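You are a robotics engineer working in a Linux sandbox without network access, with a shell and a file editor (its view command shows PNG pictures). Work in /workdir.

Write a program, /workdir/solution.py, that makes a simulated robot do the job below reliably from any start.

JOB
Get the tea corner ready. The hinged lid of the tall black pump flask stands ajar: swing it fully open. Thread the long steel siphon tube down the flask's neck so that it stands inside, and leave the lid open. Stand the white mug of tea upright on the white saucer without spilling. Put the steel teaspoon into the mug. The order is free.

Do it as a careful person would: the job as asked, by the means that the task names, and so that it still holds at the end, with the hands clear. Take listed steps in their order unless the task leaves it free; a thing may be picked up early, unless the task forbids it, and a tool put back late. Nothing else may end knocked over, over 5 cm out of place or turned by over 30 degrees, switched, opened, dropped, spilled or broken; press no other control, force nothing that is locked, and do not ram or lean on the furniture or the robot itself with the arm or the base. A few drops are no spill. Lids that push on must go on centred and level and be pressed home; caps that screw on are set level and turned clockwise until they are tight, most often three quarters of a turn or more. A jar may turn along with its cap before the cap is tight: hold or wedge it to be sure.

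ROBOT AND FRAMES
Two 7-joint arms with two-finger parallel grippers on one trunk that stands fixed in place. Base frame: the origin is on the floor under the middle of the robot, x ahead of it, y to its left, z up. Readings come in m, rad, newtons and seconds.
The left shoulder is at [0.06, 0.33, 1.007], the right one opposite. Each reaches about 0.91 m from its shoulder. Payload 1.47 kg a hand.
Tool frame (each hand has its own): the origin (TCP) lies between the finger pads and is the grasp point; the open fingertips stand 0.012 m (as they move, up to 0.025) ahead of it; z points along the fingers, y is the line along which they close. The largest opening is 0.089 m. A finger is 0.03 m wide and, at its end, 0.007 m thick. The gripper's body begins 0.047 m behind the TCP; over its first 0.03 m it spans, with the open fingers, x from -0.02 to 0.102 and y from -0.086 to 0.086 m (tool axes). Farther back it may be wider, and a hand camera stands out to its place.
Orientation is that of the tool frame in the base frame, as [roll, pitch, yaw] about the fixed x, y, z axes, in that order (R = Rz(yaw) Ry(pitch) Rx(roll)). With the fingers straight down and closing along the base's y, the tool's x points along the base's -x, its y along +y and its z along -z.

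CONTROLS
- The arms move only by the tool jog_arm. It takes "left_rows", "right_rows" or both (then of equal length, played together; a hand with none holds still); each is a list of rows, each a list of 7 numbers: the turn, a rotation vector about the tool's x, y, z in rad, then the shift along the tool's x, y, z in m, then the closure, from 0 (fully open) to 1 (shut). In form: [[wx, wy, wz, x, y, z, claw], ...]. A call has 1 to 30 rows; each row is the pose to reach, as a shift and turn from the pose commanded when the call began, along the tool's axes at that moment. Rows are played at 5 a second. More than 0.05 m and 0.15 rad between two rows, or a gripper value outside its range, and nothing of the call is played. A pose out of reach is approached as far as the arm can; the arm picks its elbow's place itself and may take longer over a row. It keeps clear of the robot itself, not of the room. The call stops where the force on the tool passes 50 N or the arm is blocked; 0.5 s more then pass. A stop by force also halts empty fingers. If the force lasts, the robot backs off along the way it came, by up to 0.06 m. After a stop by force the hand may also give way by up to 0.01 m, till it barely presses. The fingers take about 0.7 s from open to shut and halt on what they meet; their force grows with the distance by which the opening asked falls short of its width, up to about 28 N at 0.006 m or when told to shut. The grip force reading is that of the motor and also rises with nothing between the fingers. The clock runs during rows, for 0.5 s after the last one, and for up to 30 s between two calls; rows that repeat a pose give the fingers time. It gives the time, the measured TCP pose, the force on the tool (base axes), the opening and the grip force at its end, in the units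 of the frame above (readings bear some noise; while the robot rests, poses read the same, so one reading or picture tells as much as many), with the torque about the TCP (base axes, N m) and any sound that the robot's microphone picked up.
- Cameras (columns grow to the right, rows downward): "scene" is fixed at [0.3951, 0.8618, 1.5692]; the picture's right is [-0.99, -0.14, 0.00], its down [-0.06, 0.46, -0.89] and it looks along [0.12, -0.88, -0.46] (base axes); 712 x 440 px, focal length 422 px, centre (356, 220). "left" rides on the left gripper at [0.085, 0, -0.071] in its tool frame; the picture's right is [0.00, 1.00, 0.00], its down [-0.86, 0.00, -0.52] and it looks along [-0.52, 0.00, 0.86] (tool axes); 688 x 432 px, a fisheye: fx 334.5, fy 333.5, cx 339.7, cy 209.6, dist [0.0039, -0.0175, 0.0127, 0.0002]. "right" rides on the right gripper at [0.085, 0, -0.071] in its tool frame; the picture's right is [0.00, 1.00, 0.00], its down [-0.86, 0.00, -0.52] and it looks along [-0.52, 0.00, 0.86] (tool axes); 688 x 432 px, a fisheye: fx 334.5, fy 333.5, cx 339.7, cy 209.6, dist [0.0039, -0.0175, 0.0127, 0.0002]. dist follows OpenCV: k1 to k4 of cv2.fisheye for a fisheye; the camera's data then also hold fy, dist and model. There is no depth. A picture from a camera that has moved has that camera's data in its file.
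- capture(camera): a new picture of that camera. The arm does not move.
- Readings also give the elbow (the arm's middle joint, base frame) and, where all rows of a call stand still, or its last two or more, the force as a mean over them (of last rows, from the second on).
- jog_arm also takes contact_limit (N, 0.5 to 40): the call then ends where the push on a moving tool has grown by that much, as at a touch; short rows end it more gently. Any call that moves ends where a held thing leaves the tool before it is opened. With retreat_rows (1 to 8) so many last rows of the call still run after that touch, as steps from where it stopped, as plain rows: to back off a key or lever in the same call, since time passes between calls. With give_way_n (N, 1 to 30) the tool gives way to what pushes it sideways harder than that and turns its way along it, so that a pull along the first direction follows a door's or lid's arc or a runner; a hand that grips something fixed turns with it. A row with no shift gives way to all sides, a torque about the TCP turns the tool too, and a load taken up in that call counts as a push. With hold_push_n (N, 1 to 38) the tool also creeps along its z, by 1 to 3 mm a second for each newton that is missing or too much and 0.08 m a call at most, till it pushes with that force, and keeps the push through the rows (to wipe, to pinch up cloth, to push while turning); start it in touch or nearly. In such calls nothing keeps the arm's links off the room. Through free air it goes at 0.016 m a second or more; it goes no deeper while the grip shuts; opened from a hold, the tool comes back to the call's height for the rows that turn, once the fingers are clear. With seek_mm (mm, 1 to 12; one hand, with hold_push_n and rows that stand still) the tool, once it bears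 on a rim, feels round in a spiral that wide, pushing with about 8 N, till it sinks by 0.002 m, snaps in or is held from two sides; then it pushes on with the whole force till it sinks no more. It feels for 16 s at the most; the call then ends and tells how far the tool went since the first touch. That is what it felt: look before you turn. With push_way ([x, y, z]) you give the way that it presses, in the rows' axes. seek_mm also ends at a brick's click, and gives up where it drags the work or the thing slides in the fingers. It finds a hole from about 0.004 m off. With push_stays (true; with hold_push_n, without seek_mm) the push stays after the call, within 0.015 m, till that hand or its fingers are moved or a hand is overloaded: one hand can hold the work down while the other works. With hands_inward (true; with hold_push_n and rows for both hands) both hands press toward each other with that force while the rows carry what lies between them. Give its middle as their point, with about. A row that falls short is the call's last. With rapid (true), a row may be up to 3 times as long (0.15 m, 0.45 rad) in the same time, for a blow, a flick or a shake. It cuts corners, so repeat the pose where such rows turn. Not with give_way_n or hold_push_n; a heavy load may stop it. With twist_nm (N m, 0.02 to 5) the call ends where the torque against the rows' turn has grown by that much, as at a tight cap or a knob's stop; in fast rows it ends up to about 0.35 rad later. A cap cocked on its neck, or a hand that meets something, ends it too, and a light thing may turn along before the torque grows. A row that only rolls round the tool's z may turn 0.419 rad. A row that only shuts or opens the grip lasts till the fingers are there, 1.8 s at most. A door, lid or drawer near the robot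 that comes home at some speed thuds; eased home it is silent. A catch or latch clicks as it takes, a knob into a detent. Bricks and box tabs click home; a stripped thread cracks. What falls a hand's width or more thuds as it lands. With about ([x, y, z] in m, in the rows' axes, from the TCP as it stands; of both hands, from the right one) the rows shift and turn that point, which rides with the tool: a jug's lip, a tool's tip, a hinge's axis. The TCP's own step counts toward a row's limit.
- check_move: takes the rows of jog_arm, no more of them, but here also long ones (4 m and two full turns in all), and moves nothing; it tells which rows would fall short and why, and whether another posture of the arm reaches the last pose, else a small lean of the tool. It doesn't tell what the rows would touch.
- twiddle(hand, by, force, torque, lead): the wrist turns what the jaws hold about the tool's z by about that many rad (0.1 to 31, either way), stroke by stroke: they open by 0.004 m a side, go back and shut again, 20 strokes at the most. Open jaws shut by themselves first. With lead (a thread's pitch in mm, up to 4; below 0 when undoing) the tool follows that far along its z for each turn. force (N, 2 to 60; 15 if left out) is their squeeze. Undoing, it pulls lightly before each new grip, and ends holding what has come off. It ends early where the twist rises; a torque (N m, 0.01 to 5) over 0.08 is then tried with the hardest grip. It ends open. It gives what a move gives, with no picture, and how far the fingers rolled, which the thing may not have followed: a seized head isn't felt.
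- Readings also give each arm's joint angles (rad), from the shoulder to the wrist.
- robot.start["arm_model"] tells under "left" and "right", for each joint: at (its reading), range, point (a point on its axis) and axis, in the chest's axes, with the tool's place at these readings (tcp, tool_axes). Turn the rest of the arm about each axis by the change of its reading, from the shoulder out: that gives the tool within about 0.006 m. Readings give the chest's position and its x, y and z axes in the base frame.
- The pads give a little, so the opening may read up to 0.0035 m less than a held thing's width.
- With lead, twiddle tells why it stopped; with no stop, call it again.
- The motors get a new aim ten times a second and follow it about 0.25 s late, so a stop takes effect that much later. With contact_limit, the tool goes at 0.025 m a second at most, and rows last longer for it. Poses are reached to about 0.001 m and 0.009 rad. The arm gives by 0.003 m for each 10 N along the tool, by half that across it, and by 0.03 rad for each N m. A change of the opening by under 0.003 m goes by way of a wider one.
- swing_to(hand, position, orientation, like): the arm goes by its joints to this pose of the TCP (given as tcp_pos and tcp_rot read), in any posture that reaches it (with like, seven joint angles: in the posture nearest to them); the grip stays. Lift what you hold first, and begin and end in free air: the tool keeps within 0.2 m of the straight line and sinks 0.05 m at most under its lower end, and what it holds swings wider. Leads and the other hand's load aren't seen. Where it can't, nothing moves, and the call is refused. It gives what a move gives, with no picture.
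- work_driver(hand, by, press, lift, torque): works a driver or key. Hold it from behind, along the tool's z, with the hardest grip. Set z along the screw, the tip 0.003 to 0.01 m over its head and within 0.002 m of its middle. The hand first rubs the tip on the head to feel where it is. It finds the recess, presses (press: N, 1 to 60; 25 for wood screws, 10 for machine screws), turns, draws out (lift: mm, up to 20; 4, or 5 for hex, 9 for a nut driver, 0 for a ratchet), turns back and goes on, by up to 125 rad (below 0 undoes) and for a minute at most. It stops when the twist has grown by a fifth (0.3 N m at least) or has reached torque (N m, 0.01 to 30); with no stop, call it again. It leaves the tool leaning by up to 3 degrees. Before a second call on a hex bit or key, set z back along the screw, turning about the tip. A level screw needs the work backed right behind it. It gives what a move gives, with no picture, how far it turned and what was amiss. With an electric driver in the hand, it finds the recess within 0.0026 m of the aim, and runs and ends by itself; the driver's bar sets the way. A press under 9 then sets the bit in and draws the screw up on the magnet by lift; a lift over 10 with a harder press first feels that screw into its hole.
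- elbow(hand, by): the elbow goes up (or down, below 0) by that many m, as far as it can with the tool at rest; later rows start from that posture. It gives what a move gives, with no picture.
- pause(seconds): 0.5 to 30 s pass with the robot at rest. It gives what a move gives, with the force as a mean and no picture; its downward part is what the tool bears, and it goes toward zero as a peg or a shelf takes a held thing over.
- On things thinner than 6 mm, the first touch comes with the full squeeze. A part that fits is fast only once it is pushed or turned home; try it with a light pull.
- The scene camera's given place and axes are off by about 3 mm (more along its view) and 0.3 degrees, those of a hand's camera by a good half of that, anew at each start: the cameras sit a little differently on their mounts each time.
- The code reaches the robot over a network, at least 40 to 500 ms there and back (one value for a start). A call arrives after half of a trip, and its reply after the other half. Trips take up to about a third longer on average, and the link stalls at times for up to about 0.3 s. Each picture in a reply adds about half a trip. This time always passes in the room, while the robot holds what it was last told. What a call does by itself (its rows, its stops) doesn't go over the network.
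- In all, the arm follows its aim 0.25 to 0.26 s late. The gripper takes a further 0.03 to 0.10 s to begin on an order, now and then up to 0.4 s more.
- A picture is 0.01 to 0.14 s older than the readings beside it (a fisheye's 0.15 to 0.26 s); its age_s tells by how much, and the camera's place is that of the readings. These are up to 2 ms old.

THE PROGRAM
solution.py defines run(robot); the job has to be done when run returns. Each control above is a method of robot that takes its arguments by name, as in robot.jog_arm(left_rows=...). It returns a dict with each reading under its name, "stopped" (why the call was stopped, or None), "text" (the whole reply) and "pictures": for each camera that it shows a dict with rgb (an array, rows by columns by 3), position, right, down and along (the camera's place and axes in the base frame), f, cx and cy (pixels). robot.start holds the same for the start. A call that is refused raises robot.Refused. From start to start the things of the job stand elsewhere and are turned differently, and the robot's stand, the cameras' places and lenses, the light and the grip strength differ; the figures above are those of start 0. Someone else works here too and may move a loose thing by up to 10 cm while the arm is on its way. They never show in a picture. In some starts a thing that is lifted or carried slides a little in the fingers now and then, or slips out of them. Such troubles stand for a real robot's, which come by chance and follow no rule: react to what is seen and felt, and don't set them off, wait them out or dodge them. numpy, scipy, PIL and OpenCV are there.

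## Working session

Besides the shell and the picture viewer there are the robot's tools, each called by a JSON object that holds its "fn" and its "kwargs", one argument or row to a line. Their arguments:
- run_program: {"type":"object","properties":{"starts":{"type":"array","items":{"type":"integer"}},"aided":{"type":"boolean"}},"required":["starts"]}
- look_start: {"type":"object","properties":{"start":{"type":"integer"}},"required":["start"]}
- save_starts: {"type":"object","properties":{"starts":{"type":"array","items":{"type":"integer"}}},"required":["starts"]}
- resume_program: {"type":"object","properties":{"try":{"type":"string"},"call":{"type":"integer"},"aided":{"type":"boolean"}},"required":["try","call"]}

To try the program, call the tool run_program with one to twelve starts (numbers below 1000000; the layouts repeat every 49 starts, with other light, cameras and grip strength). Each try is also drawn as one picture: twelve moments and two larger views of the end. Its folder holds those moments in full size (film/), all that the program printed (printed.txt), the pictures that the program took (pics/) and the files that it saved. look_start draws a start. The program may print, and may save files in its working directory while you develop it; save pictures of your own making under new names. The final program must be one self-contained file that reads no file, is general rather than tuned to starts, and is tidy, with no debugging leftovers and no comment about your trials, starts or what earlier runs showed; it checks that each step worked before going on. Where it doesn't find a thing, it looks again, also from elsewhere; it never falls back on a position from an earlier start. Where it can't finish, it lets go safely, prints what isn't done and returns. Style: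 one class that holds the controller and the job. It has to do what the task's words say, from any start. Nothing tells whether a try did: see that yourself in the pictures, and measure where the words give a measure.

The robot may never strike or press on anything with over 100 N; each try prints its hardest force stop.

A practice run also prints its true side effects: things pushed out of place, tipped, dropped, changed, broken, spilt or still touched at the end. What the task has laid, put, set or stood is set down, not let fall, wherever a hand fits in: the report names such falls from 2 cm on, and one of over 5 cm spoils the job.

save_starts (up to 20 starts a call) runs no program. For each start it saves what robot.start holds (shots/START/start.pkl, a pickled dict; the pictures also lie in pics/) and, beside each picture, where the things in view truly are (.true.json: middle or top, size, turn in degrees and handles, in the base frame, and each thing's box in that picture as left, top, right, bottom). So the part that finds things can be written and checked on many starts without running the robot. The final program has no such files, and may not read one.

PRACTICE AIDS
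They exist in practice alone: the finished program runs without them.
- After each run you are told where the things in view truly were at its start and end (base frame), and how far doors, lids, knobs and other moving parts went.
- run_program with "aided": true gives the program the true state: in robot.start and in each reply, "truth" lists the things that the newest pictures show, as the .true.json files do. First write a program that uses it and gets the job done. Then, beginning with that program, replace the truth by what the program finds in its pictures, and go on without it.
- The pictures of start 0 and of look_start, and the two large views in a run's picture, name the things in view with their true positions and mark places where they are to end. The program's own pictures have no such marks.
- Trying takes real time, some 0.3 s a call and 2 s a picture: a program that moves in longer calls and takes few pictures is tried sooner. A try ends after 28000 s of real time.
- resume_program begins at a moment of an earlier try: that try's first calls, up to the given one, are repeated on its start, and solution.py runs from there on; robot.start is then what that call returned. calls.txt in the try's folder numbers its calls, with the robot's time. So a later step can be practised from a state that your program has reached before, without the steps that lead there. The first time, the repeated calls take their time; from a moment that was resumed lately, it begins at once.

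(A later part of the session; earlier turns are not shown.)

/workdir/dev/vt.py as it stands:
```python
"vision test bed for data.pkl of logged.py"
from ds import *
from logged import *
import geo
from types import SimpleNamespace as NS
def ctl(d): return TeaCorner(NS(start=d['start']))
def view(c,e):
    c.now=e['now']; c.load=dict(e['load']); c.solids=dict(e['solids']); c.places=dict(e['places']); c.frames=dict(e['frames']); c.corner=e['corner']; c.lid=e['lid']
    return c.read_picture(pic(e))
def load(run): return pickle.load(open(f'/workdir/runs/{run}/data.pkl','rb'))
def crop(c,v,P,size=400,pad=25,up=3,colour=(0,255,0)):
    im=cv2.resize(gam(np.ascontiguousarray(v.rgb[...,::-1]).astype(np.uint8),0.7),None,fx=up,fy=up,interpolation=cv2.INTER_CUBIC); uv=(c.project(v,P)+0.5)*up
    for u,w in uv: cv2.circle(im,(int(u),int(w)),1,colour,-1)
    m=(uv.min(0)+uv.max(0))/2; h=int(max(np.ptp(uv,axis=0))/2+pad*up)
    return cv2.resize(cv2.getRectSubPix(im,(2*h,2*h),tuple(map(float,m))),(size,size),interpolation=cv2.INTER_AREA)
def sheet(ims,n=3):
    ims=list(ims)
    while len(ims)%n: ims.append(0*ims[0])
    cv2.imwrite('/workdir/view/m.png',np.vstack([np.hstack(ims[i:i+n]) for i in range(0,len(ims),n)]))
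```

```bash
cd /workdir && cat dev/parts/1_core.py
```

```text
    def __init__(self, robot):
        self.robot = robot
        self.now = robot.start
        self.rng = np.random.default_rng(0)
        self.chest = np.array(self.now["chest position"], float)
        self.chain = {hand: self.read_chain(hand) for hand in HANDS}
        self.aim = {hand: self.tool(hand) for hand in HANDS}
        self.claw = {hand: 0.0 for hand in HANDS}
        self.load = {hand: np.zeros((0, 4)) for hand in HANDS}
        self.held, self.grip, self.width, self.trail = None, np.eye(4), 0.0, []
        self.solids, self.places, self.frames = {}, {}, {}
        self.scenes, self.lifted = [], set()
        self.corner, self.lid = np.zeros(3), 0.0
        self.resting = {hand: True for hand in HANDS}
        self.trunk = [self.post(-0.10, 0.0, 0.035, 0.7, 1.55), self.box(-0.14, 0.01, -0.09, 0.09, 1.49, 1.60),
                      self.box(-0.17, 0.17, -0.48, 0.48, 0.0, 0.745)]

    # ---------------------------------------------------------------- geometry

    @staticmethod
    def unit(v):
        v = np.asarray(v, float)
        return v / np.linalg.norm(v, axis=-1, keepdims=True)

    @staticmethod
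    def mesh(*choices):
        """All combinations of the choices, as one flat array for each."""
        return [part.ravel() for part in np.meshgrid(*choices)]

    @staticmethod
    def bearing(angle):
        return np.stack([np.cos(angle), np.sin(angle), np.zeros_like(angle, float)], -1)

    @staticmethod
    def pose(place=(0, 0, 0), axes=np.eye(3)):
        """4 x 4 poses from places and rotation matrices."""
        place = np.asarray(place, float)
        T = np.zeros(np.broadcast_shapes(place.shape[:-1], axes.shape[:-2]) + (4, 4))
        T[..., :3, :3], T[..., :3, 3], T[..., 3, 3] = axes, place, 1
        return T

    @staticmethod
    def spin(axis, angle):
        """Rotation matrices about unit axes."""
        turn = np.asarray(angle, float)[..., None] * axis
        return Rotation.from_rotvec(turn.reshape(-1, 3)).as_matrix().reshape(turn.shape + (3,))

    @classmethod
    def facing(cls, heading, pitch, roll=0.0):
        """Tool axes with the fingers at this heading and pitch below level; at no roll the camera is beneath."""
        return cls.spin(Z, heading) @ cls.spin(Y, np.asarray(pitch) + np.pi / 2) @ cls.spin(Z, roll)

    @staticmethod
    def shifted(T, by):
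        T = np.array(T, float)
        T[..., :3, 3] += by
        return T

    @staticmethod
    def carry(T, points):
        """Points of a pose's own frame, in the base frame."""
        return np.asarray(points, float) @ np.swapaxes(T[..., :3, :3], -1, -2) + (
            T[..., None, :3, 3] if T.ndim > 2 else T[:3, 3])

    @staticmethod
    def apart(A, B):
        """Distance and angle between two poses."""
        cosine = (np.trace(A[:3, :3].T @ B[:3, :3]) - 1) / 2
        return np.linalg.norm(A[:3, 3] - B[:3, 3]), np.arccos(np.clip(cosine, -1, 1))

    @staticmethod
    def between(A, B, count):
        """Evenly spaced poses after A, ending at B."""
        turn = Rotation.from_matrix(A[:3, :3].T @ B[:3, :3]).as_rotvec()
        part = np.arange(1, count + 1)[:, None] / count
        poses = np.tile(np.eye(4), (count, 1, 1))
        poses[:, :3, :3] = A[:3, :3] @ Rotation.from_rotvec(part * turn).as_matrix()
        poses[:, :3, 3] = A[:3, 3] + part * (B[:3, 3] - A[:3, 3])
        return poses

    @classmethod
    def trace(cls, poses, step, turn):
        """The way through these poses in short steps, without its first pose."""
        parts = []
        for A, B in zip(poses[:-1], poses[1:]):
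            distance, angle = cls.apart(A, B)
            parts.append(cls.between(A, B, int(np.ceil(max(distance / step, angle / turn, 1.0) - 1e-6))))
        return np.concatenate(parts)

    def climb(self, score, rows, spread, rounds, brood, shrink=0.8):
        """Betters each row of parameters by random steps that shrink; gives the rows and their scores, best first."""
        rows, values, each = np.array(rows, float), score(rows), np.arange(len(rows))
        for k in range(rounds):
            steps = self.rng.normal(0, 1, (len(rows), brood, rows.shape[1])) * self.rng.uniform(0.2, 1.2, (brood, 1))
            tries = rows[:, None] + steps * spread * shrink ** k
            scores = score(tries.reshape(-1, rows.shape[1])).reshape(len(rows), brood)
            better = scores.max(1) > values
            rows[better], values[better] = tries[each, scores.argmax(1)][better], scores.max(1)[better]
        order = np.argsort(-values)
        return rows[order], values[order]

    # ---------------------------------------------------------------- solids to keep clear of

    @classmethod
    def box(cls, x0, x1, y0, y1, z0, z1, frame=np.eye(4)):
        low, high = np.array([x0, y0, z0]), np.array([x1, y1, z1])
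        return frame @ cls.pose((low + high) / 2), (high - low) / 2, None

    @classmethod
    def post(cls, x, y, radius, z0, z1, frame=np.eye(4), bore=None):
        middle = 0.0 if bore is None else (radius + bore) / 2
        return frame @ cls.pose((x, y, (z0 + z1) / 2)), np.array([radius - middle, (z1 - z0) / 2]), middle

    @staticmethod
    def gap(solids, centres, radii):
        """For each group of balls, the distance to the nearest solid, up to FAR."""
        groups = np.ascontiguousarray(centres.reshape(-1, *centres.shape[-2:]).T, np.float32)
        radii, least = np.float32(radii)[:, None], np.full(groups.shape[2], FAR)
        low, high = (groups - radii).min(1).T - FAR, (groups + radii).max(1).T + FAR
        for frame, half, middle in solids:
            extent = np.abs(frame[:3, :3]) @ (half if middle is None else half[[0, 0, 1]] + (middle, middle, 0))
            near = ((low < frame[:3, 3] + extent) & (high > frame[:3, 3] - extent)).all(1)
            if near.any():
                x, y, z = np.float32(frame[:3, :3].T) @ (groups[..., near].reshape(3, -1) - np.float32(frame[:3, 3:]))
                sides = (x, y, z) if middle is None else (np.sqrt(x * x + y * y) - float(middle), z)
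                parts = [np.abs(side) - float(size) for side, size in zip(sides, half)]
                outside = np.sqrt(sum(np.maximum(part, 0) ** 2 for part in parts))
                gaps = (outside + np.minimum(np.maximum.reduce(parts), 0)).reshape(len(radii), -1) - radii
                least[near] = np.minimum(least[near], gaps.min(0))
        return least.reshape(centres.shape[:-2])

    def scenery(self, skip=()):
        return [solid for name, solids in self.solids.items() if name not in skip for solid in solids]

    @classmethod
    def build(cls, shape, frame=np.eye(4)):
        return [(cls.box if len(sizes) == 6 else cls.post)(*sizes, frame) for sizes in shape]

    # ---------------------------------------------------------------- the arms' model

    def read_chain(self, hand):
        """The arm's joint lines, tool pose and balls with all joints at zero."""
        model = self.now["arm_model"][hand]
        lines = np.stack([np.c_[self.unit(model["axis"]), np.zeros(7)], np.c_[model["point"] + self.chest, np.ones(7)]], 2)
        links = self.links(self.twists(lines), -np.array([model["at"]]))[0]
        tool = self.pose(model["tcp"] + self.chest, Rotation.from_matrix(np.transpose(model["tool_axes"])).as_matrix())
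        lines = links @ lines
        return SimpleNamespace(
            lines=lines, twists=self.twists(lines), tool=links[6] @ tool, range=np.array(model["range"]),
            base=lines[0, :3, 1], shoulder=lines[1, :3, 1],
            balls=lines[0, :3, 1] + ARM_BALLS[:, 1:4] * (1, 1 if hand == "right" else -1, 1))

    @staticmethod
    def twists(lines):
        twists = np.zeros((len(lines), 4, 4))
        twists[:, :3, :3] = np.cross(np.eye(3), lines[:, None, :3, 0])
        twists[:, :3, 3] = np.cross(lines[:, :3, 1], lines[:, :3, 0])
        return twists

    @staticmethod
    def links(twists, q):
        """How far each link has moved from the posture of these twists, for rows of joint angles."""
        terms = np.stack([np.broadcast_to(np.eye(4), twists.shape), twists, twists @ twists], 1).reshape(7, 3, 16)
        links = (np.stack([np.ones_like(q.T), np.sin(q.T), 1 - np.cos(q.T)], 2) @ terms).reshape(7, -1, 4, 4)
        for k in range(1, 7):
            links[k] = links[k - 1] @ links[k]
        return np.swapaxes(links, 0, 1)

    def tool_at(self, hand, q):
        return self.links(self.chain[hand].twists, q)[:, 6] @ self.chain[hand].tool

    def solve(self, hand, q, goals, rounds):
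        """Joint angles for the goals by least joint motion, as the arm itself finds them, and which are met."""
        chain, q, unmet = self.chain[hand], q.copy(), np.arange(len(q))
        for k in range(rounds + 1):
            links = self.links(chain.twists, q[unmet])
            tool = links[:, 6] @ chain.tool
            turn = goals[unmet, :3, :3] @ np.swapaxes(tool[:, :3, :3], 1, 2)
            axis = (turn - np.swapaxes(turn, 1, 2))[:, [2, 0, 1], [1, 2, 0]]
            sine = np.linalg.norm(axis, axis=1) + 1e-12
            angle = np.arctan2(sine, np.trace(turn, axis1=1, axis2=2) - 1)
            error = np.c_[goals[unmet, :3, 3] - tool[:, :3, 3], axis * (angle / sine)[:, None]]
            off = np.linalg.norm(error, axis=1) > 5e-4
            unmet = unmet[off]
            if k == rounds or not len(unmet):
                return q, np.bincount(unmet, minlength=len(q)) == 0
            axes, points = np.moveaxis(links[off, :, :3] @ chain.lines, -1, 0)
            Jt = np.concatenate([np.cross(axes, tool[off, None, :3, 3] - points), axes], 2)
            step = (Jt @ np.linalg.solve(np.swapaxes(Jt, 1, 2) @ Jt + 2e-4 * np.eye(6), error[off, :, None]))[..., 0]
            step *= np.minimum(1, 0.5 / (np.abs(step).max(1, keepdims=True) + 1e-9))
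            q[unmet] = np.clip(q[unmet] + step, *chain.range.T)

    def follow(self, hand, q, ways):
        """The postures that arms starting at q pass through along their ways, and which ways can be followed."""
        postures, good = [], np.ones(len(q), bool)
        for k in range(ways.shape[1]):
            after, met = self.solve(hand, q, ways[:, k], 5)
            good &= met & (np.abs(after - q).max(1) < 0.6)
            q = after
            postures.append(q)
        return np.stack(postures, 1), good

    def slack(self, hand, q):
        """How far the joints are from their ends, the elbow from being stretched, shoulder and wrist from locking."""
        limits, unlocked = self.chain[hand].range, np.hypot(np.sin(q[..., [1, 5]]), np.cos(q[..., [2, 4]]))
        margins = q - limits[:, 0], limits[:, 1] - q, q[..., [3]] - 0.50, 2 * unlocked - (0.5, 0.25)
        return np.concatenate(margins, -1).min(-1)

    def spare_reach(self, poses, hands=HANDS):
        """Roughly how much farther than to these tool poses the nearest of these hands could reach."""
        wrists = poses[..., :3, 3] - 0.246 * poses[..., :3, 2]
        return 0.71 - np.min([np.linalg.norm(wrists - self.chain[hand].shoulder, axis=-1) for hand in hands], 0)

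    @staticmethod
    def fingertip(opening):
        """How far the fingertips stand ahead of the TCP at this opening."""
        return np.sqrt(0.055 ** 2 - (opening / 2 - 0.009) ** 2) - 0.0295

    def finger_balls(self, opening):
        tip, half, part = self.fingertip(opening), opening / 2, max(opening, 0.0) / WIDEST
        balls = [(x, half + 0.0035, tip - back, 0.0045) for x, back in
                 ((-0.011, 0.004), (0, 0.004), (0.011, 0.004), (-0.011, 0.014), (0.011, 0.014))]
        balls += [(x, half + 0.007, tip - back, 0.009) for x in (-0.007, 0.007) for back in (0.022, 0.036)]
        knuckle = np.array([0, 0.043 + 0.034 * part ** 0.75, -0.040 - 0.028 * part ** 1.6, 0.012])
        balls += [knuckle, (knuckle + (0, half + 0.007, tip - 0.046, 0.014)) / 2]
        return np.concatenate([np.array(balls) * (1, side, 1, 1) for side in (-1, 1)])

    def bare_balls(self, opening):
        return np.concatenate([HAND_BALLS, self.finger_balls(opening)])

    def hand_balls(self, hand):
        return np.concatenate([self.bare_balls(self.opening(hand)), self.load[hand]])

    def hand_gap(self, poses, balls, solids):
        return self.gap(solids, self.carry(poses, balls[:, :3]), balls[:, 3])

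    def arm_balls(self, hand, q):
        chain = self.chain[hand]
        links = self.links(chain.twists, q)
        moved = links[:, ARM_BALLS[:, 0].astype(int), :3]
        return (moved[..., :3] @ chain.balls[..., None])[..., 0] + moved[..., 3], links[:, 6] @ chain.tool

    def limb(self, hand, laden=True):
        """Centres and radii of the balls that enclose an arm and its hand as they stand."""
        balls = self.hand_balls(hand) if laden else self.bare_balls(self.opening(hand))
        arm = self.arm_balls(hand, self.joints(hand)[None])[0][0]
        return np.r_[arm, self.carry(self.tool(hand), balls[:, :3])], np.r_[ARM_BALLS[:, 4], balls[:, 3] + 0.002]

    @staticmethod
    def ball_gap(centres, radii, others, other_radii):
        """For each group of balls, the distance to the nearest of the other balls."""
        centres, others = np.float32(centres), np.float32(others)
        gaps = centres @ np.swapaxes(-2 * others, -1, -2)
        gaps += (centres ** 2).sum(-1)[..., None] + 1e-5
        gaps += (others ** 2).sum(-1)[..., None, :]
        return (np.sqrt(gaps, out=gaps) - np.float32(radii[:, None] + other_radii)).min((1, 2))

    def arm_gap(self, hand, q, balls, solids, alone=False):
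        """The arm's least distance to the solids, and that of arm and hand to the robot itself."""
        arm, tool = self.arm_balls(hand, q)
        grip, upper = self.carry(tool, balls[:, :3]), ARM_BALLS[:, 0] < 4
        centres, radii = np.concatenate([arm, grip], 1), np.r_[ARM_BALLS[:, 4], balls[:, 3]]
        columns = [self.post(*chain.base[:2], 0.065, 0.7, 1.06) for chain in self.chain.values()]
        body = [self.gap(self.trunk, centres, radii) - 0.01, self.gap(columns, centres[:, 5:], radii[5:]),
                self.ball_gap(grip, balls[:, 3], arm[:, upper], ARM_BALLS[upper, 4]),
                self.ball_gap(grip[:, :1], balls[:1, 3], arm[:, ~upper], ARM_BALLS[~upper, 4]) + 0.01]
        if not alone:
            body.append(self.ball_gap(centres, radii, *self.limb(self.other(hand))))
        return np.minimum(self.gap(solids, arm, ARM_BALLS[:, 4]), np.minimum.reduce(body) - 0.015)

    # ---------------------------------------------------------------- planning

    def rate(self, hand, along, balls, alone=False):
        """The worth of runs of postures, from the room and the joint travel that they leave, and which are safe."""
        room = self.arm_gap(hand, along.reshape(-1, 7), balls, self.scenery(), alone).reshape(along.shape[:2]).min(1)
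        slack = self.slack(hand, along).min(1)
        return np.minimum(room, 0.035) / 0.035 + np.minimum(slack, 0.35) / 0.35, (room > 0.003) & (slack > 0.04)

    def postures(self, hand, ways, balls, alone=False):
        """First postures from which the arm can follow these tool ways: the ways' indices, postures and worths."""
        limits, seeds = self.chain[hand].range, int(np.clip(1200 // max(len(ways), 1), 8, 200))
        q = self.rng.uniform(limits[:, 0] * 0.8, limits[:, 1] * 0.8, (len(ways), seeds, 7))
        q[:, :seeds // 2] = self.joints(hand) + self.rng.normal(0, 0.5, (len(ways), seeds // 2, 7))
        q[:, 0] = self.joints(hand)
        index = np.repeat(np.arange(len(ways)), seeds)
        q, met = self.solve(hand, q.reshape(-1, 7), ways[index, 0], 25)
        met &= self.slack(hand, q) > 0.04
        met[met] = self.rate(hand, q[met, None], balls, alone)[1]
        along, good = self.follow(hand, q[met], ways[index[met]])
        index, along = index[met][good], along[good]
        worth, safe = self.rate(hand, along, balls, alone)
        return index[safe], along[safe, 0], worth[safe]

    def routes(self, hand, goals, bends, ways, balls):
        """Tool routes toward the goal postures, with their worths and which are safe.

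        A row of bends bows a route in joint space, and shifts the tool early, midway and late.
        A load is best kept low, and the higher it is, the farther from the counter's edge and the sink.
        """
        start, own, part = self.joints(hand), self.hand_balls(hand), np.linspace(0, 1, 41)
        done = np.interp(part, (0, 0.12, 0.88, 1), (0, 0.04, 0.96, 1))[:, None]
        q = start + done * (goals[:, None] - start) + np.sin(np.pi * done) * bends[:, None, :7]
        shifts = np.array([np.interp(part, (0, 0.15, 0.5, 0.85, 1), knot) for knot in np.eye(5)[1:4]]).T
        poses = self.shifted(self.tool_at(hand, q.reshape(-1, 7)).reshape(len(goals), -1, 4, 4),
                             0.15 * shifts @ bends[:, 7:].reshape(-1, 3, 3))
        gaps, places = self.hand_gap(poses, own, self.scenery()), poses[..., :3, 3]
        need = np.minimum.reduce([np.full(gaps.shape, 0.022)] + [
            np.minimum(gaps[:, [end]] - 0.003, 0.010) + 0.06 * np.linalg.norm(places - places[:, [end]], axis=-1)
            for end in (0, -1)])
        lack = np.maximum(need - gaps, 0)
        along, good = self.follow(hand, np.tile(start, (len(goals), 1)), np.concatenate([poses[:, 1:], ways[:, 1:]], 1))
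        (going, clear), (there, safe) = self.rate(hand, along[:, 3:39:2], own), self.rate(hand, along[:, 39:], balls)
        worth = (there + 0.4 * (going - 2) - 0.1 * np.linalg.norm(np.diff(along[:, :40], axis=1), axis=-1).sum(1)
                 - 30 * lack.max(1) - 100 * lack.mean(1) - 1.0 * ~good)
        if len(self.load[hand]):
            x, y, z = np.moveaxis(self.carry(poses, self.load[hand][:, :3]) - self.corner, -1, 0)
            x, y, z = x.min(2), y.max(2), z.max(2) - COUNTER
            brink = 0.08 + 0.4 * z
            worth -= (40 * np.maximum(brink - x, 0) + 15 * np.maximum(brink + y - SINK, 0) + 3 * (z - z[:, :1])).mean(1)
        return poses[:, 1:], worth, good & clear & safe & ~lack.any(1)

    def plan(self, hand, ways, merit, balls):
        """Picks one of the tool ways and breeds a free route to its start: (way's index, route), or None."""
        balls, best, bred = self.hand_balls(hand) if balls is None else balls, None, []
        index, goals, hope = self.postures(hand, ways, balls)
        merit = merit[index]
        hope = hope + merit - 0.1 * np.linalg.norm(goals - self.joints(hand), axis=1)
        order = np.argsort(-hope)
        backs = np.zeros((len(order), 16))
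        backs[:, 7:10], backs[:, 13:] = -0.3 * self.aim[hand][:3, 2], -0.5 * ways[index, 0, :3, 2]
        tries = [(goal, backs[goal] * back) for goal in order[:32] for back in (0, 1)]
        if len(self.load[hand]):
            tries += [(goal, np.r_[np.zeros(7), early * X, early / 2 * X, 0, 0, 0])
                      for goal in order[:32] for early in (0.4, 0.8)]
        for generation in range(60 if len(order) else 0):
            picked, bends = (np.array(part) for part in zip(*tries))
            routes, worth, safe = self.routes(hand, goals[picked], bends, ways[index[picked]], balls)
            worth += merit[picked]
            k = np.argmax(worth + 1000 * safe)
            if safe[k] and (best is None or worth[k] > best[0]):
                best = worth[k], index[picked[k]], routes[k]
            if best and best[0] > hope.max() - 0.3 - 0.15 * generation:
                break
            bred = sorted(bred + list(zip(worth + safe, tries)), key=lambda entry: -entry[0])[:12]
            tries = [(goal, bend + self.rng.normal(0, spread, 16) * (self.rng.random(16) < 0.5))
                     for _, (goal, bend) in bred for spread in (0.1, 0.2, 0.3, 0.5)]
            tries += [(goal, backs[goal] + self.rng.normal(0, 0.3, 16)) for goal in self.rng.choice(order[:200], 16)]
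        return best and best[1:]

    # ---------------------------------------------------------------- readings and moves

    @staticmethod
    def other(hand):
        return "left" if hand == "right" else "right"

    def tool(self, hand):
        return self.pose(self.now[hand + "_tcp_pos"], Rotation.from_euler("xyz", self.now[hand + "_tcp_rot"]).as_matrix())

    def joints(self, hand):
        return np.array(self.now[hand + "_joint angles"], float)

    def opening(self, hand):
        return float(self.now[hand + "_opening"])

    def settle(self, hand, reply, aim):
        """Takes a move's readings; tells whether the hand got where it was sent."""
        self.now = reply
        self.resting[hand] = False
        distance, angle = self.apart(aim, self.tool(hand))
        close = not reply["stopped"] and distance < 0.004 and angle < 0.03
        self.aim[hand] = aim if close else self.tool(hand)
        if len(self.load[hand]) and self.claw[hand] == 1 and self.opening(hand) < max(self.width - 0.03, 0.001):
            name = self.release(hand)
            self.set_fingers(hand, 0.01)
            raise Trouble(f"the {name} slipped out of the fingers")
        return not reply["stopped"] and distance < 0.012 and angle < 0.08

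    def jog(self, hand, poses, step=0.03, turn=0.12, **options):
        """Moves the tool straight from pose to pose; tells whether it arrived without a stop."""
        way = self.trace([self.aim[hand], *poses], step, turn)
        for part in np.array_split(way, int(np.ceil(len(way) / 30))):
            own = np.linalg.inv(self.aim[hand]) @ part
            rows = np.c_[Rotation.from_matrix(own[:, :3, :3]).as_rotvec(), own[:, :3, 3],
                         np.full(len(own), self.claw[hand])]
            arrived = self.settle(hand, self.robot.jog_arm(**{hand + "_rows": rows.tolist()}, **options), part[-1])
            if len(self.load[hand]):
                self.trail += list(part[:1 + np.argmin([sum(self.apart(pose, self.aim[hand])) for pose in part])])
            if not arrived:
                return False
        return True

    def set_fingers(self, hand, opening):
        claw = float(np.clip(1 - opening / WIDEST, 0, 1))
        if claw != self.claw[hand]:
            self.claw[hand] = claw
            self.jog(hand, [self.aim[hand]] * 2)

    def move(self, hand, poses, step=0.03, turn=0.12):
        if not self.jog(hand, poses, step, turn):
            raise Trouble(f"the {hand} hand did not get where it was sent ({self.now['stopped'] or 'out of reach'})")

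    def travel(self, hand, route):
        """Follows a planned route, gently with a load, leaving out poses that lie too close together."""
        kept, (step, turn) = [self.aim[hand]], (0.025, 0.1) if len(self.load[hand]) else (0.04, 0.13)
        for pose, after in zip(route[:-1], route[1:]):
            distance, angle = self.apart(kept[-1], after)
            if distance > step or angle > turn:
                kept.append(pose)
        self.move(hand, kept[1:] + [route[-1]], step, turn)

    def ease(self, hand, poses, limit, step=0.005):
        """Moves the tool slowly and stops at a touch; tells how far short of the last pose it ends."""
        self.jog(hand, poses, step, 0.05, contact_limit=limit)
        return self.apart(self.aim[hand], poses[-1])[0]

    def prospects(self, hand, ways, balls):
        """Each way's worth for this hand if the other arm makes room; -inf where it cannot follow."""
        best = np.full(len(ways), -np.inf)
        index, _, worth = self.postures(hand, ways, balls, alone=True)
        np.maximum.at(best, index, worth)
        return best

    def bring(self, hand, ways, merit, purpose, balls=None):
        """Brings this hand to the start of one of the ways; gives the way's index."""
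        found = self.plan(hand, ways, merit, balls)
        if not found:
            raise NoWay(f"no safe way found {purpose}")
        self.travel(hand, found[1])
        return found[0]

    def run_up(self, hand, ways, balls, purpose):
        """Brings the hand into the open short of the ways, in a posture from which the arm can go on along one."""
        ways = ways[self.rng.integers(len(ways), size=300)]
        shifts = self.rng.uniform((-0.25, -0.1, -0.1), (-0.1, 0.1, 0.05), (len(ways), 1, 3))
        runs = self.shifted(ways[:, [0] * 4], shifts * np.linspace(1, 0.25, 4)[:, None])
        free = self.hand_gap(runs[:, 0], self.hand_balls(hand), self.scenery()) > 0.04
        self.bring(hand, np.concatenate([runs, ways], 1)[free], np.zeros(free.sum()), purpose, balls)

    def approach(self, ways, merits, opening, purpose):
        """Brings either hand to the start of one of the ways, by their merits for each; gives the hand and the way's index."""
        balls = self.bare_balls(opening)
        worth = {hand: np.max(merits[hand] + self.prospects(hand, ways, balls), initial=-np.inf) - 0.3 * self.resting[hand]
                 for hand in merits}
        hands = [hand for hand in sorted(worth, key=worth.get, reverse=True) if np.isfinite(worth[hand])]
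        for direct, hand in product((True, False), hands):
            if not self.held:
                self.rest(self.other(hand))
            if opening < self.opening(hand):
                self.set_fingers(hand, opening)
            usable = np.flatnonzero(np.isfinite(merits[hand]))
            with suppress(NoWay):
                if not direct:
                    self.run_up(hand, ways[usable], balls, purpose)
                k = self.bring(hand, ways[usable], merits[hand][usable], purpose, balls)
                self.set_fingers(hand, opening)
                return hand, usable[k]
        raise NoWay(f"no safe way found {purpose}")

    def rest(self, hand):
        """Parks a hand on its own side, off the counter."""
        if self.resting[hand]:
            return
        rand, side = self.rng.uniform, 1 if hand == "left" else -1
        places = rand((0.05, 0.3, 1.05), (0.32, 0.65, 1.3), (200, 3)) * (1, side, 1)
        poses = self.pose(places, self.facing(rand(-np.pi, np.pi, 200), rand(1.2, np.pi / 2, 200)))
        poses = poses[self.hand_gap(poses, self.hand_balls(hand), self.scenery()) > 0.04]
        with suppress(NoWay):
            self.bring(hand, poses[:, None], 8 * np.minimum(self.corner[0] - 0.12 - poses[:, 0, 3], 0), "to rest")
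            self.resting[hand] = True
```

```bash
cd /workdir && cat dev/slips.py; CAP=9000 dev/py dev/slips.py | tail -50; grep -l "slipped" runs/0[23]*/printed.txt | xargs grep -c "spoon slipped" | tr '\n' ' '; ls -d runs/0[23]*_start* | wc -l
```

```text
"lists all slip-outs: where from, where to (room corner frame)"
from vt import *
import glob
np.set_printoptions(precision=3,suppress=True,linewidth=200)
for f in sorted(glob.glob('/workdir/runs/0*/data.pkl')):
    run=f.split('/')[-2]
    if run<(sys.argv[1] if len(sys.argv)>1 else '013'): continue
    d=pickle.load(open(f,'rb')); L=d['log']; co=corner_of(d['n']); co=np.r_[co[:2],0]
    for k,(n,kw,r) in enumerate(L):
        h='left' if 'left_rows' in kw else 'right'
        if k and kw[h+'_rows'][-1][6]==1 and r[h+'_opening']<0.001 and L[k-1][2][h+'_opening']>0.003 and L[k-1][1].get(h+'_rows',[[0]*7])[-1][6]==1:
            w=L[k-1][2][h+'_opening']; name='flask siphon' if w>0.03 else 'teaspoon'
            ts=[t for _,_,q in L[k+1:k+4] for t in q.get('truth') or [] if t['name']==name]
            print(run,name[-6:],np.array(r[h+'_tcp_pos'])-co,'->',(np.array(ts[-1]['centre'])-co,ts[-1]['tilt']) if ts else '?')
014_start131 aspoon [0.066 0.334 1.001] -> (array([0.069, 0.376, 0.907]), 18)
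014_start205 siphon [0.118 0.247 0.981] -> (array([0.118, 0.375, 0.915]), 84)
014_start205 aspoon [0.171 0.534 1.108] -> (array([0.199, 0.565, 0.907]), 18)
014_start269 siphon [0.118 0.234 0.995] -> (array([0.078, 0.373, 0.915]), 84)
014_start67 siphon [0.119 0.244 1.019] -> (array([0.179, 0.355, 0.915]), 84)
014_start67 aspoon [0.046 0.549 1.076] -> (array([-0.093,  0.616,  0.036]), 26)
015_start7 siphon [0.074 0.553 1.212] -> (array([-0.109,  1.129,  0.015]), 84)
015_start7 aspoon [0.251 0.536 1.086] -> (array([0.259, 0.408, 0.907]), 0)
016_start67 siphon [0.133 0.35  1.056] -> (array([0.127, 0.413, 0.915]), 84)
016_start67 aspoon [0.231 0.512 0.937] -> (array([0.233, 0.563, 0.907]), 18)
016_start7 siphon [0.085 0.213 1.409] -> (array([0.219, 0.243, 0.915]), 84)
016_start7 aspoon [0.261 0.394 0.95 ] -> (array([0.271, 0.432, 0.907]), 18)
018_start343 aspoon [0.11  0.67  1.147] -> (array([0.144, 0.64 , 0.986]), 18)
018_start344 siphon [0.157 0.238 1.322] -> (array([0.264, 0.087, 0.915]), 84)
018_start347 siphon [0.118 0.275 1.018] -> (array([0.119, 0.376, 0.915]), 84)
021_start354 aspoon [0.118 0.514 1.02 ] -> (array([0.117, 0.515, 0.907]), 13)
021_start356 aspoon [0.128 0.513 0.944] -> (array([0.162, 0.517, 0.907]), 13)
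021_start361 siphon [0.13  0.289 1.14 ] -> (array([0.138, 0.4  , 0.915]), 84)
022_start362 siphon [0.071 0.352 1.311] -> (array([-0.583,  0.081,  0.015]), 84)
022_start363 siphon [0.177 0.211 1.069] -> (array([0.218, 0.301, 0.915]), 84)
022_start363 aspoon [0.153 0.514 1.039] -> (array([0.137, 0.484, 0.907]), 5)
022_start365 aspoon [0.098 0.35  1.023] -> (array([0.068, 0.37 , 0.907]), 13)
022_start365 aspoon [0.083 0.333 0.95 ] -> (array([0.06 , 0.369, 0.908]), 176)
023_start370 siphon [0.118 0.258 1.016] -> (array([0.118, 0.36 , 0.915]), 84)
023_start370 aspoon [0.16  0.559 1.066] -> (array([0.207, 0.586, 0.907]), 13)
023_start371 aspoon [0.129 0.649 1.027] -> (array([0.131, 0.65 , 0.974]), 62)
023_start374 aspoon [0.064 0.511 0.946] -> (array([0.022, 0.484, 0.907]), 5)
023_start374 aspoon [0.055 0.501 0.965] -> (array([-0.222,  0.532,  0.053]), 18)
024_start356 aspoon [0.218 0.567 1.064] -> (array([0.257, 0.469, 0.907]), 18)
024_start365 siphon [0.293 0.688 1.018] -> (array([0.329, 0.216, 1.081]), 11)
024_start373 aspoon [0.126 0.591 1.04 ] -> (array([0.072, 0.585, 0.918]), 15)
027_start379 siphon [0.117 0.263 1.016] -> (array([0.12 , 0.358, 0.915]), 84)
027_start379 aspoon [0.208 0.472 0.977] -> (array([0.212, 0.413, 0.907]), 5)
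031_start1028 aspoon [0.165 0.571 1.064] -> (array([0.154, 0.601, 0.919]), 22)
032_start1037 siphon [0.104 0.227 1.005] -> (array([0.148, 0.319, 0.915]), 84)
032_start1044 siphon [0.184 0.667 1.025] -> (array([0.374, 0.216, 1.074]), 1)
runs/021_start354/printed.txt:1 runs/021_start356/printed.txt:1 runs/021_start361/printed.txt:0 runs/022_start362/printed.txt:0 runs/022_start363/printed.txt:1 runs/022_start365/printed.txt:2 runs/023_start370/printed.txt:1 runs/023_start371/printed.txt:1 runs/023_start372/printed.txt:1 runs/023_start374/printed.txt:2 runs/024_start356/printed.txt:1 runs/024_start365/printed.txt:0 runs/024_start373/printed.txt:1 runs/027_start379/printed.txt:1 runs/029_start1011/printed.txt:2 runs/029_start1012/printed.txt:0 runs/030_start1022/printed.txt:1 runs/031_start1028/printed.txt:1 runs/032_start1037/printed.txt:0 runs/032_start1044/printed.txt:0 runs/033_start1046/printed.txt:1 runs/033_start1049/printed.txt:1 runs/033_start1050/printed.txt:2 96
```

```bash
cd /workdir && cat dev/parts/2b_things.py dev/parts/2d_track.py
```

```text
    # ---------------------------------------------------------------- finding things on the counter

    def from_above(self, view):
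        """The view as seen straight down from its place, with measures of how each spot differs from granite."""
        origin, height = self.corner + (-0.2, -0.12, COUNTER), view.position[2] - COUNTER
        pixels = self.project(view, origin + self.grid(np.arange(720) * PIXEL, np.arange(960) * PIXEL))
        rgb, free = np.log(self.sample(self.blur(view.rgb, 0.6), pixels) + 10), self.sample(view.free, pixels)
        cx, cy = (view.position - origin)[:2] / PIXEL
        plan = SimpleNamespace(position=view.position, axes=np.array([X, Y, -Z]), f=height / PIXEL, fy=height / PIXEL,
                               cx=cx, cy=cy, dist=None, free=cv2.erode(free, np.ones((3, 3))))
        plan.detail = np.linalg.norm(np.gradient(pixels, axis=0), axis=-1).astype(np.float32)
        plan.detail = np.minimum(plan.detail, np.linalg.norm(np.gradient(pixels, axis=1), axis=-1).astype(np.float32))
        granite = np.zeros(free.shape, bool)
        granite[100:700, 165:520] = free[100:700, 165:520] > 0.9
        granite &= plan.detail >= np.median(plan.detail[granite]) if granite.any() else False
        if granite.sum() < 2000:
            granite[:], plan.free[:] = True, 0
        shade = rgb.mean(2)
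        gx, gy = self.slopes(shade, 0.7)
        power = gx * gx + gy * gy
        usual = np.median(power[granite]) + 1e-6
        shade, (blue, green) = shade - np.median(shade[granite]), self.off_colour(rgb, granite, plan.free)
        plan.fields = {"edge": np.dstack([gy * gy - gx * gx, -2 * gx * gy]) / (power + 2 * usual)[..., None],
                       "plain": 1 - 2 * power / (power + usual), "light": np.clip(shade / 0.35, -1, 1),
                       "dark": np.clip(-shade / 0.7, -1, 1), "green": np.clip(green / 3, -1, 1),
                       "odd": 0.8 - 8 / (8 + blue * blue + green * green)}
        return plan

    def off_colour(self, rgb, granite, free):
        """How much bluer and greener than granite of the same shade each spot is, in units of the usual scatter."""
        parts = rgb @ np.float32([(1 / 3, -1, -0.5), (1 / 3, 0, 1), (1 / 3, 1, -0.5)]) * free[..., None]
        parts = (self.blur(parts, 0.8) - self.blur(parts, 12) / (self.blur(free, 12)[..., None] + 1e-3)) * free[..., None]
        shade, tints = parts[..., :1], parts[..., 1:]
        flecks = np.abs(shade[granite, 0]) >= np.median(np.abs(shade[granite]))
        tints = tints - shade * np.median(tints[granite][flecks] / (shade[granite][flecks] + 1e-9), 0)
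        return np.moveaxis(tints / (1.5 * np.median(np.abs(tints[granite]), 0) + 1e-4), -1, 0)

    def outline(self, view, solids):
        """The pixels that these solids cover."""
        mask, turn = np.zeros(view.free.shape, np.uint8), self.bearing(np.arange(16) * np.pi / 8)
        for frame, half, middle in solids:
            rim = np.array(self.mesh((-1, 1), (-1, 1), (0,))).T * half if middle is None else turn * (half[0] + middle)
            corners = self.carry(frame, np.r_[rim - half[-1] * Z, rim + half[-1] * Z])
            corners[:, 2] = np.minimum(corners[:, 2], view.position[2] - 0.02)
            cv2.fillConvexPoly(mask, cv2.convexHull(np.round(self.project(view, corners)).astype(np.int32)), 1)
        return mask

    def weigh(self, plan, name, smear=0.0):
        """A plan's measures, weighted by how well this thing would be seen at each spot."""
        hidden = [solid for other in HIDERS.get(name, ()) for solid in self.solids.get(other, [])]
        weight = plan.free * np.minimum(plan.detail, 1) * (1 - cv2.dilate(self.outline(plan, hidden), np.ones((7, 7))))
        fields = {kind: (field.T * weight.T).T.copy() for kind, field in plan.fields.items()} | {"seen": weight}
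        if smear:
            fields = {kind: self.blur(field, smear / PIXEL) for kind, field in fields.items()}
        return plan, fields

    def match(self, seen, frames, marks):
        """How well the weighed plans bear out a thing's marks at each of these poses."""
        frames, total = np.float32(frames), np.zeros(len(frames))
        turns = frames[:, :3, :3].transpose(1, 0, 2)
        for kind, rows in marks.items():
            rows = np.float32(rows)
            places, (tx, ty, tz) = turns @ rows[:, :3].T + frames[:, :3, 3].T[..., None], turns @ rows[:, 3:6].T
            for plan, fields in seen:
                x, y, z = places - np.float32(plan.position)[:, None, None]
                if kind == "edge":
                    nx, ny, nz = ty * z - tz * y, tz * x - tx * z, tx * y - ty * x
                    out = rows[:, 6] / np.sqrt(nx * nx + ny * ny + nz * nz + 1e-8)
                    x, y, z = x + out * nx, y + out * ny, z + out * nz
                scale = np.float32(plan.f) / np.maximum(-z, 1e-3)
                values = self.sample(fields[kind], np.stack([x * scale + float(plan.cx), y * scale + float(plan.cy)], -1))
                if kind == "edge":
                    values = ((values[..., 0] * (ny * ny - nx * nx) - 2 * values[..., 1] * nx * ny)
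                              / (nx * nx + ny * ny + 0.02 * z * z))
                total += values @ rows[:, 7]
        return total

    @classmethod
    def marks(cls, *strokes):
        """A thing's marks, by kind, from strokes: (kind, weight, points along it, distance of a tube's outline)."""
        marks = {}
        for kind, weight, points, *sides in strokes:
            points = np.array(points, float)
            along = cls.unit(np.gradient(points, axis=0)) if kind == "edge" else 0 * points
            for side in (-sides[0], sides[0]) if sides else (0,):
                rest = np.tile([side, weight / len(points) / (1 + len(sides))], (len(points), 1))
                marks[kind] = np.r_[marks.get(kind, np.zeros((0, 8))), np.c_[points, along, rest]]
        spots = marks["edge"][::4, :7]
        return marks | {"seen": np.c_[spots, np.full(len(spots), -CHANCE / len(spots))]}

    @classmethod
    def ring(cls, radius, z, count):
        return cls.bearing((np.arange(count) + 0.5) * 2 * np.pi / count) * radius + z * Z

    def look_of(self, name):
        """What a thing looks like, in its own frame."""
        ring, line = self.ring, np.linspace
        if name == "saucer":
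            return self.marks(("edge", 1.2, ring(.0805, .0195, 48)), ("plain", 0.25, ring(.07, .018, 16)),
                              ("light", 0.15, ring(.073, .019, 16)), ("light", -0.2, ring(.087, .019, 16)))
        if name == "mug":
            return self.marks(("edge", 0.47, ring(.038, .088, 40)), ("edge", 0.3, ring(.0345, .088, 24)),
                              ("light", 0.06, ring(.0365, .089, 20)), ("odd", 0.18, ring(.0365, .089, 20)),
                              ("edge", 0.55, MUG_HANDLE, .006), ("edge", -0.16, MUG_HANDLE, .013), ("dark", -0.07, MUG_HANDLE),
                              ("edge", 0.17, ring(.037, .004, 20)), ("edge", 0.18, ring(.034, .048, 16)),
                              ("dark", 0.09, ring(.026, .045, 10)), ("odd", 0.07, ring(.015, .045, 6)))
        if name == "spoon":
            along = line(-.066, .018, 16)
            handle = np.c_[along, 0 * along, np.interp(along, (-.068, -.045, 0, .02), (.001, .002, .01, .012))]
            bowl = {size: ring(size * np.array([.022, .014, 0]), .008, 16) + .047 * X for size in (.85, 1, 1.25, 1.6, 2.3)}
            near, far = (np.r_[handle[::2] + off * Y, handle[::2] - off * Y] for off in (.006, .011))
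            return self.marks(("edge", 0.18, handle[:8], .0038), ("edge", 0.25, handle[8:], .0025), ("edge", 0.45, bowl[1]),
                              ("edge", -0.15, handle[::2]), ("edge", -0.1, line(-.11 * X, -.078 * X, 6), .003),
                              ("light", 0.14, handle), ("dark", 0.22, near), ("dark", 0.1, bowl[1.25]),
                              ("odd", 0.24, handle), ("odd", 0.19, bowl[.85]), ("odd", -0.39, far), ("odd", -0.26, bowl[1.6]),
                              ("odd", -0.18, bowl[2.3]), ("green", -0.31, far), ("plain", -0.12, far))
        tube = line(-.04 * Z, -.206 * Z, 20)
        return self.marks(("edge", 0.58, tube, .004), ("edge", -0.26, tube[::2], .011), ("odd", 0.16, tube),
                          ("odd", -0.32, np.r_[tube[::2] + .014 * Y, tube[::2] - .014 * Y]),
                          ("edge", 0.13, ring(.0235, .005, 16)), ("edge", 0.17, ring(.0235, -.011, 16)),
                          ("edge", 0.1, ring(.0235, -.016, 16)), ("edge", 0.17, line(-.004 * Z, .004 * Z, 3), .0235),
                          ("dark", 0.16, ring(.016, .002, 8)), ("odd", 0.08, ring(.016, .002, 8)),
                          ("odd", -0.18, ring(.04, 0, 12)), ("edge", -0.1, line(-.01 * Z, .01 * Z, 3), .004),
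                          ("edge", -0.13, line(-.216 * Z, -.245 * Z, 5), .004), ("edge", -0.08, line(.04 * Z, .07 * Z, 5), .004))

    def standing(self, name, rows):
        """Poses of a thing that rests on the counter, or of the mug on the saucer, from rows of x, y and heading."""
        places = np.c_[rows[:, :2], np.full(len(rows), COUNTER)]
        if name == "mug" and "saucer" in self.places:
            places[np.linalg.norm(rows[:, :2] - self.places["saucer"][:2], axis=1) < 0.1, 2] += SAUCER_FLOOR
        frames = self.pose(places, self.spin(Z, rows[:, 2]))
        return frames @ self.pose(*SIPHON_LYING) if name == "siphon" else frames

    def search(self, name, plans, known=None):
        """The best place for a thing, as x, y and heading, and how like the thing it looks there (about 1 at best).

        With a known place, only its surroundings are searched and it has the benefit of the doubt.
        """
        marks, count = self.look_of(name), {"saucer": 1, "mug": 12}.get(name, 60)
        blurred, sharp = ([self.weigh(plan, name, smear) for plan in plans] for smear in (0.002, 0.0))

        def score(rows):
            favour = 0 if known is None else 0.15 * np.exp(-(((rows - known) / (0.01, 0.01, 0.15)) ** 2).sum(1))
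            return self.match(sharp, self.standing(name, rows), marks) + favour

        places = self.grid(np.arange(0.0, 0.5, 0.005), np.arange(0.0, 0.76, 0.005)).reshape(-1, 3) + self.corner
        if known is not None:
            places = places[np.linalg.norm(places[:, :2] - known[:2], axis=1) < 0.125]
        rows = np.c_[np.repeat(places[:, :2], count, 0), np.tile(np.arange(count) * 2 * np.pi / count, len(places))]
        for every, keep in ((3, 20000), (1, 1500)):
            few = {kind: part[::every] * np.r_[np.ones(7), len(part) / len(part[::every])] for kind, part in marks.items()}
            scores = np.concatenate([self.match(blurred, self.standing(name, part), few)
                                     for part in np.array_split(rows, len(rows) // 4000 + 1)])
            rows = rows[np.argsort(-scores)[:keep]]
        rows = rows[np.sort(np.unique(np.round(rows / (0.015, 0.015, 0.3)), axis=0, return_index=True)[1])[:40]]
        rows = rows if known is None else np.r_[rows, [known] * 4]
        rows = self.climb(score, rows, (0.003, 0.003, 3.0 / count if count > 1 else 0.0), 12, 16)[0]
        frame = self.standing(name, rows[:1])
        chance = self.match(sharp, frame, {"seen": marks["seen"]})[0]
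        return rows[0], (self.match(sharp, frame, marks)[0] - chance) / max(-chance / CHANCE, 0.7)

    def in_sight(self, name, plan):
        """How much of a thing a plan would show at its noted place."""
        return -self.match([self.weigh(plan, name)], self.frames[name][None], {"seen": self.look_of(name)["seen"]})[0] / CHANCE

    # ---------------------------------------------------------------- keeping track of the things

    def hinge(self, angle):
        return self.frames["flask"] @ self.pose(HINGE, self.spin(-Y, angle))

    def note_flask(self, row):
        frame = self.frames["flask"] = self.pose(row[:3] * (1, 1, 0), self.spin(Z, row[2]))
        self.lid = row[3]
        self.solids["flask"] = self.build(FLASK, frame) + [self.post(0, 0, 0.068, 1.14, 1.176, frame, bore=0.059)]
        self.solids["lid"] = self.build(LID, self.hinge(self.lid))

    def note(self, name, row):
        self.places[name], self.frames[name] = row, self.standing(name, row[None])[0]
        self.solids[name] = self.build(SHAPES[name], self.frames[name])

    def watch(self):
        self.scenes.append(self.capture("scene"))
        return self.scenes[-1]

    def look_over(self, spot):
        points = self.corner + (*spot, COUNTER + 0.02) + self.grid(np.linspace(-.13, .13, 3), np.linspace(-.17, .17, 3))
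        return self.from_above(self.look(points.reshape(-1, 3), ["unseen", *SHAPES], (0.3, 0.38), (1.0, np.pi / 2)))

    def look_at(self, name, row, plans=()):
        points = self.carry(self.standing(name, row[None])[0], self.look_of(name)["seen"][:, :3])
        own, nearest = ["unseen", name] + ["saucer"] * (name == "mug"), 0.24 if name == "siphon" else 0.2
        return self.from_above(self.look(points, own, (nearest, nearest + 0.07), (1.1, np.pi / 2),
                                         [plan.position for plan in plans]))

    def find_flask(self, sides):
        """Looks at the flask from one side or two, until it is seen as it was expected."""
        views = []
        for _ in range(4):
            flask, lid = self.frames["flask"], self.lid
            points = np.r_[self.carry(flask, [(0, 0, 1.05), (.13, 0, 1.15), (0, 0, 1.17), (-.1, 0, 1.1)]),
                           self.carry(self.hinge(lid), [(.19, 0, 0), (.07, 0, .04)])]
            avoid = [*self.carry(flask, [(.3, 0, 1.3), (-.3, 0, 1.3)]), *(view.position for view in views)]
            scene = self.watch()
            views = views[-1:] + [self.look(points, ["flask", "lid", "siphon", "unseen"], (0.3, 0.42), (0, 0.8), avoid)]
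            row, score = self.search_flask([scene, *views], views)
            if score > 1:
                self.note_flask(row)
                distance, angle = self.apart(flask, self.frames["flask"])
                if len(views) >= sides and distance < 0.012 and angle < 0.12 and abs(self.lid - lid) < LID_SLACK:
                    return
        raise Trouble("the flask cannot be made out")

    def find(self, name, sides=1):
        """Looks for a thing from one side or two where it was last seen, then all over the counter, and notes its place."""
        self.watch()
        best, place = LIKELY, None
        for spot in [None] * (name in self.places) + SPOTS:
            with suppress(NoWay):
                row, likeness = self.search(name, [self.look_over(spot)]) if spot else (self.places[name], SURE)
                plans = []
                while likeness > LIKELY and len(plans) < 2:
                    aimed = row
                    plans.append(self.look_at(name, aimed, plans))
                    row, likeness = self.search(name, plans)
                    if len(plans) >= sides and likeness > SURE and np.linalg.norm(row[:2] - aimed[:2]) < 0.04:
                        return self.note(name, row)
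                if likeness > best:
                    best, place = likeness, row
        if place is None:
            self.solids.pop(name, None)
            self.places.pop(name, None)
            raise Lost(f"the {name} is nowhere to be seen")
        return self.note(name, place)

    def confirm(self, name):
        """Makes sure that the scene camera shows no change where a thing stands."""
        earlier, view = self.scenes[::-1], self.watch()
        area = self.outline(view, self.solids[name]) > 0
        for before in earlier:
            both = area & (view.free * before.free > 0)
            if both.sum() > 0.3 * area.sum():
                if np.corrcoef(view.slope[both].ravel(), before.slope[both].ravel())[0, 1] < 0.4:
                    raise Trouble(f"the {name} has been moved")
                return

    def check(self, name, hand):
        """Looks at a thing that the hand has come close to, and betters its place."""
        if name == "flask":
            return self.confirm(name)
        known, plan = self.places[name], self.from_above(self.capture(hand))
        row, likeness = self.search(name, [plan], known)
        near = np.linalg.norm(row[:2] - known[:2]) < 0.012
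        if likeness > SURE:
            unturned = near and (name == "mug" or np.cos(row[2] - known[2]) > 0.99)
            return self.note(name, np.r_[row[:2], known[2]] if unturned else row)
        if not (near and likeness > CHANCE) and self.in_sight(name, plan) > 0.5:
            raise Trouble(f"the {name} is no longer where it was")

    def follow_shift(self, name, planned, way):
        """The way moved along with a thing that is close to where the way was planned for."""
        distance, angle = self.apart(planned, self.frames[name])
        if distance > 0.015 or angle > 0.2:
            raise Trouble(f"the {name} has been moved")
        return self.frames[name] @ np.linalg.inv(planned) @ way
```

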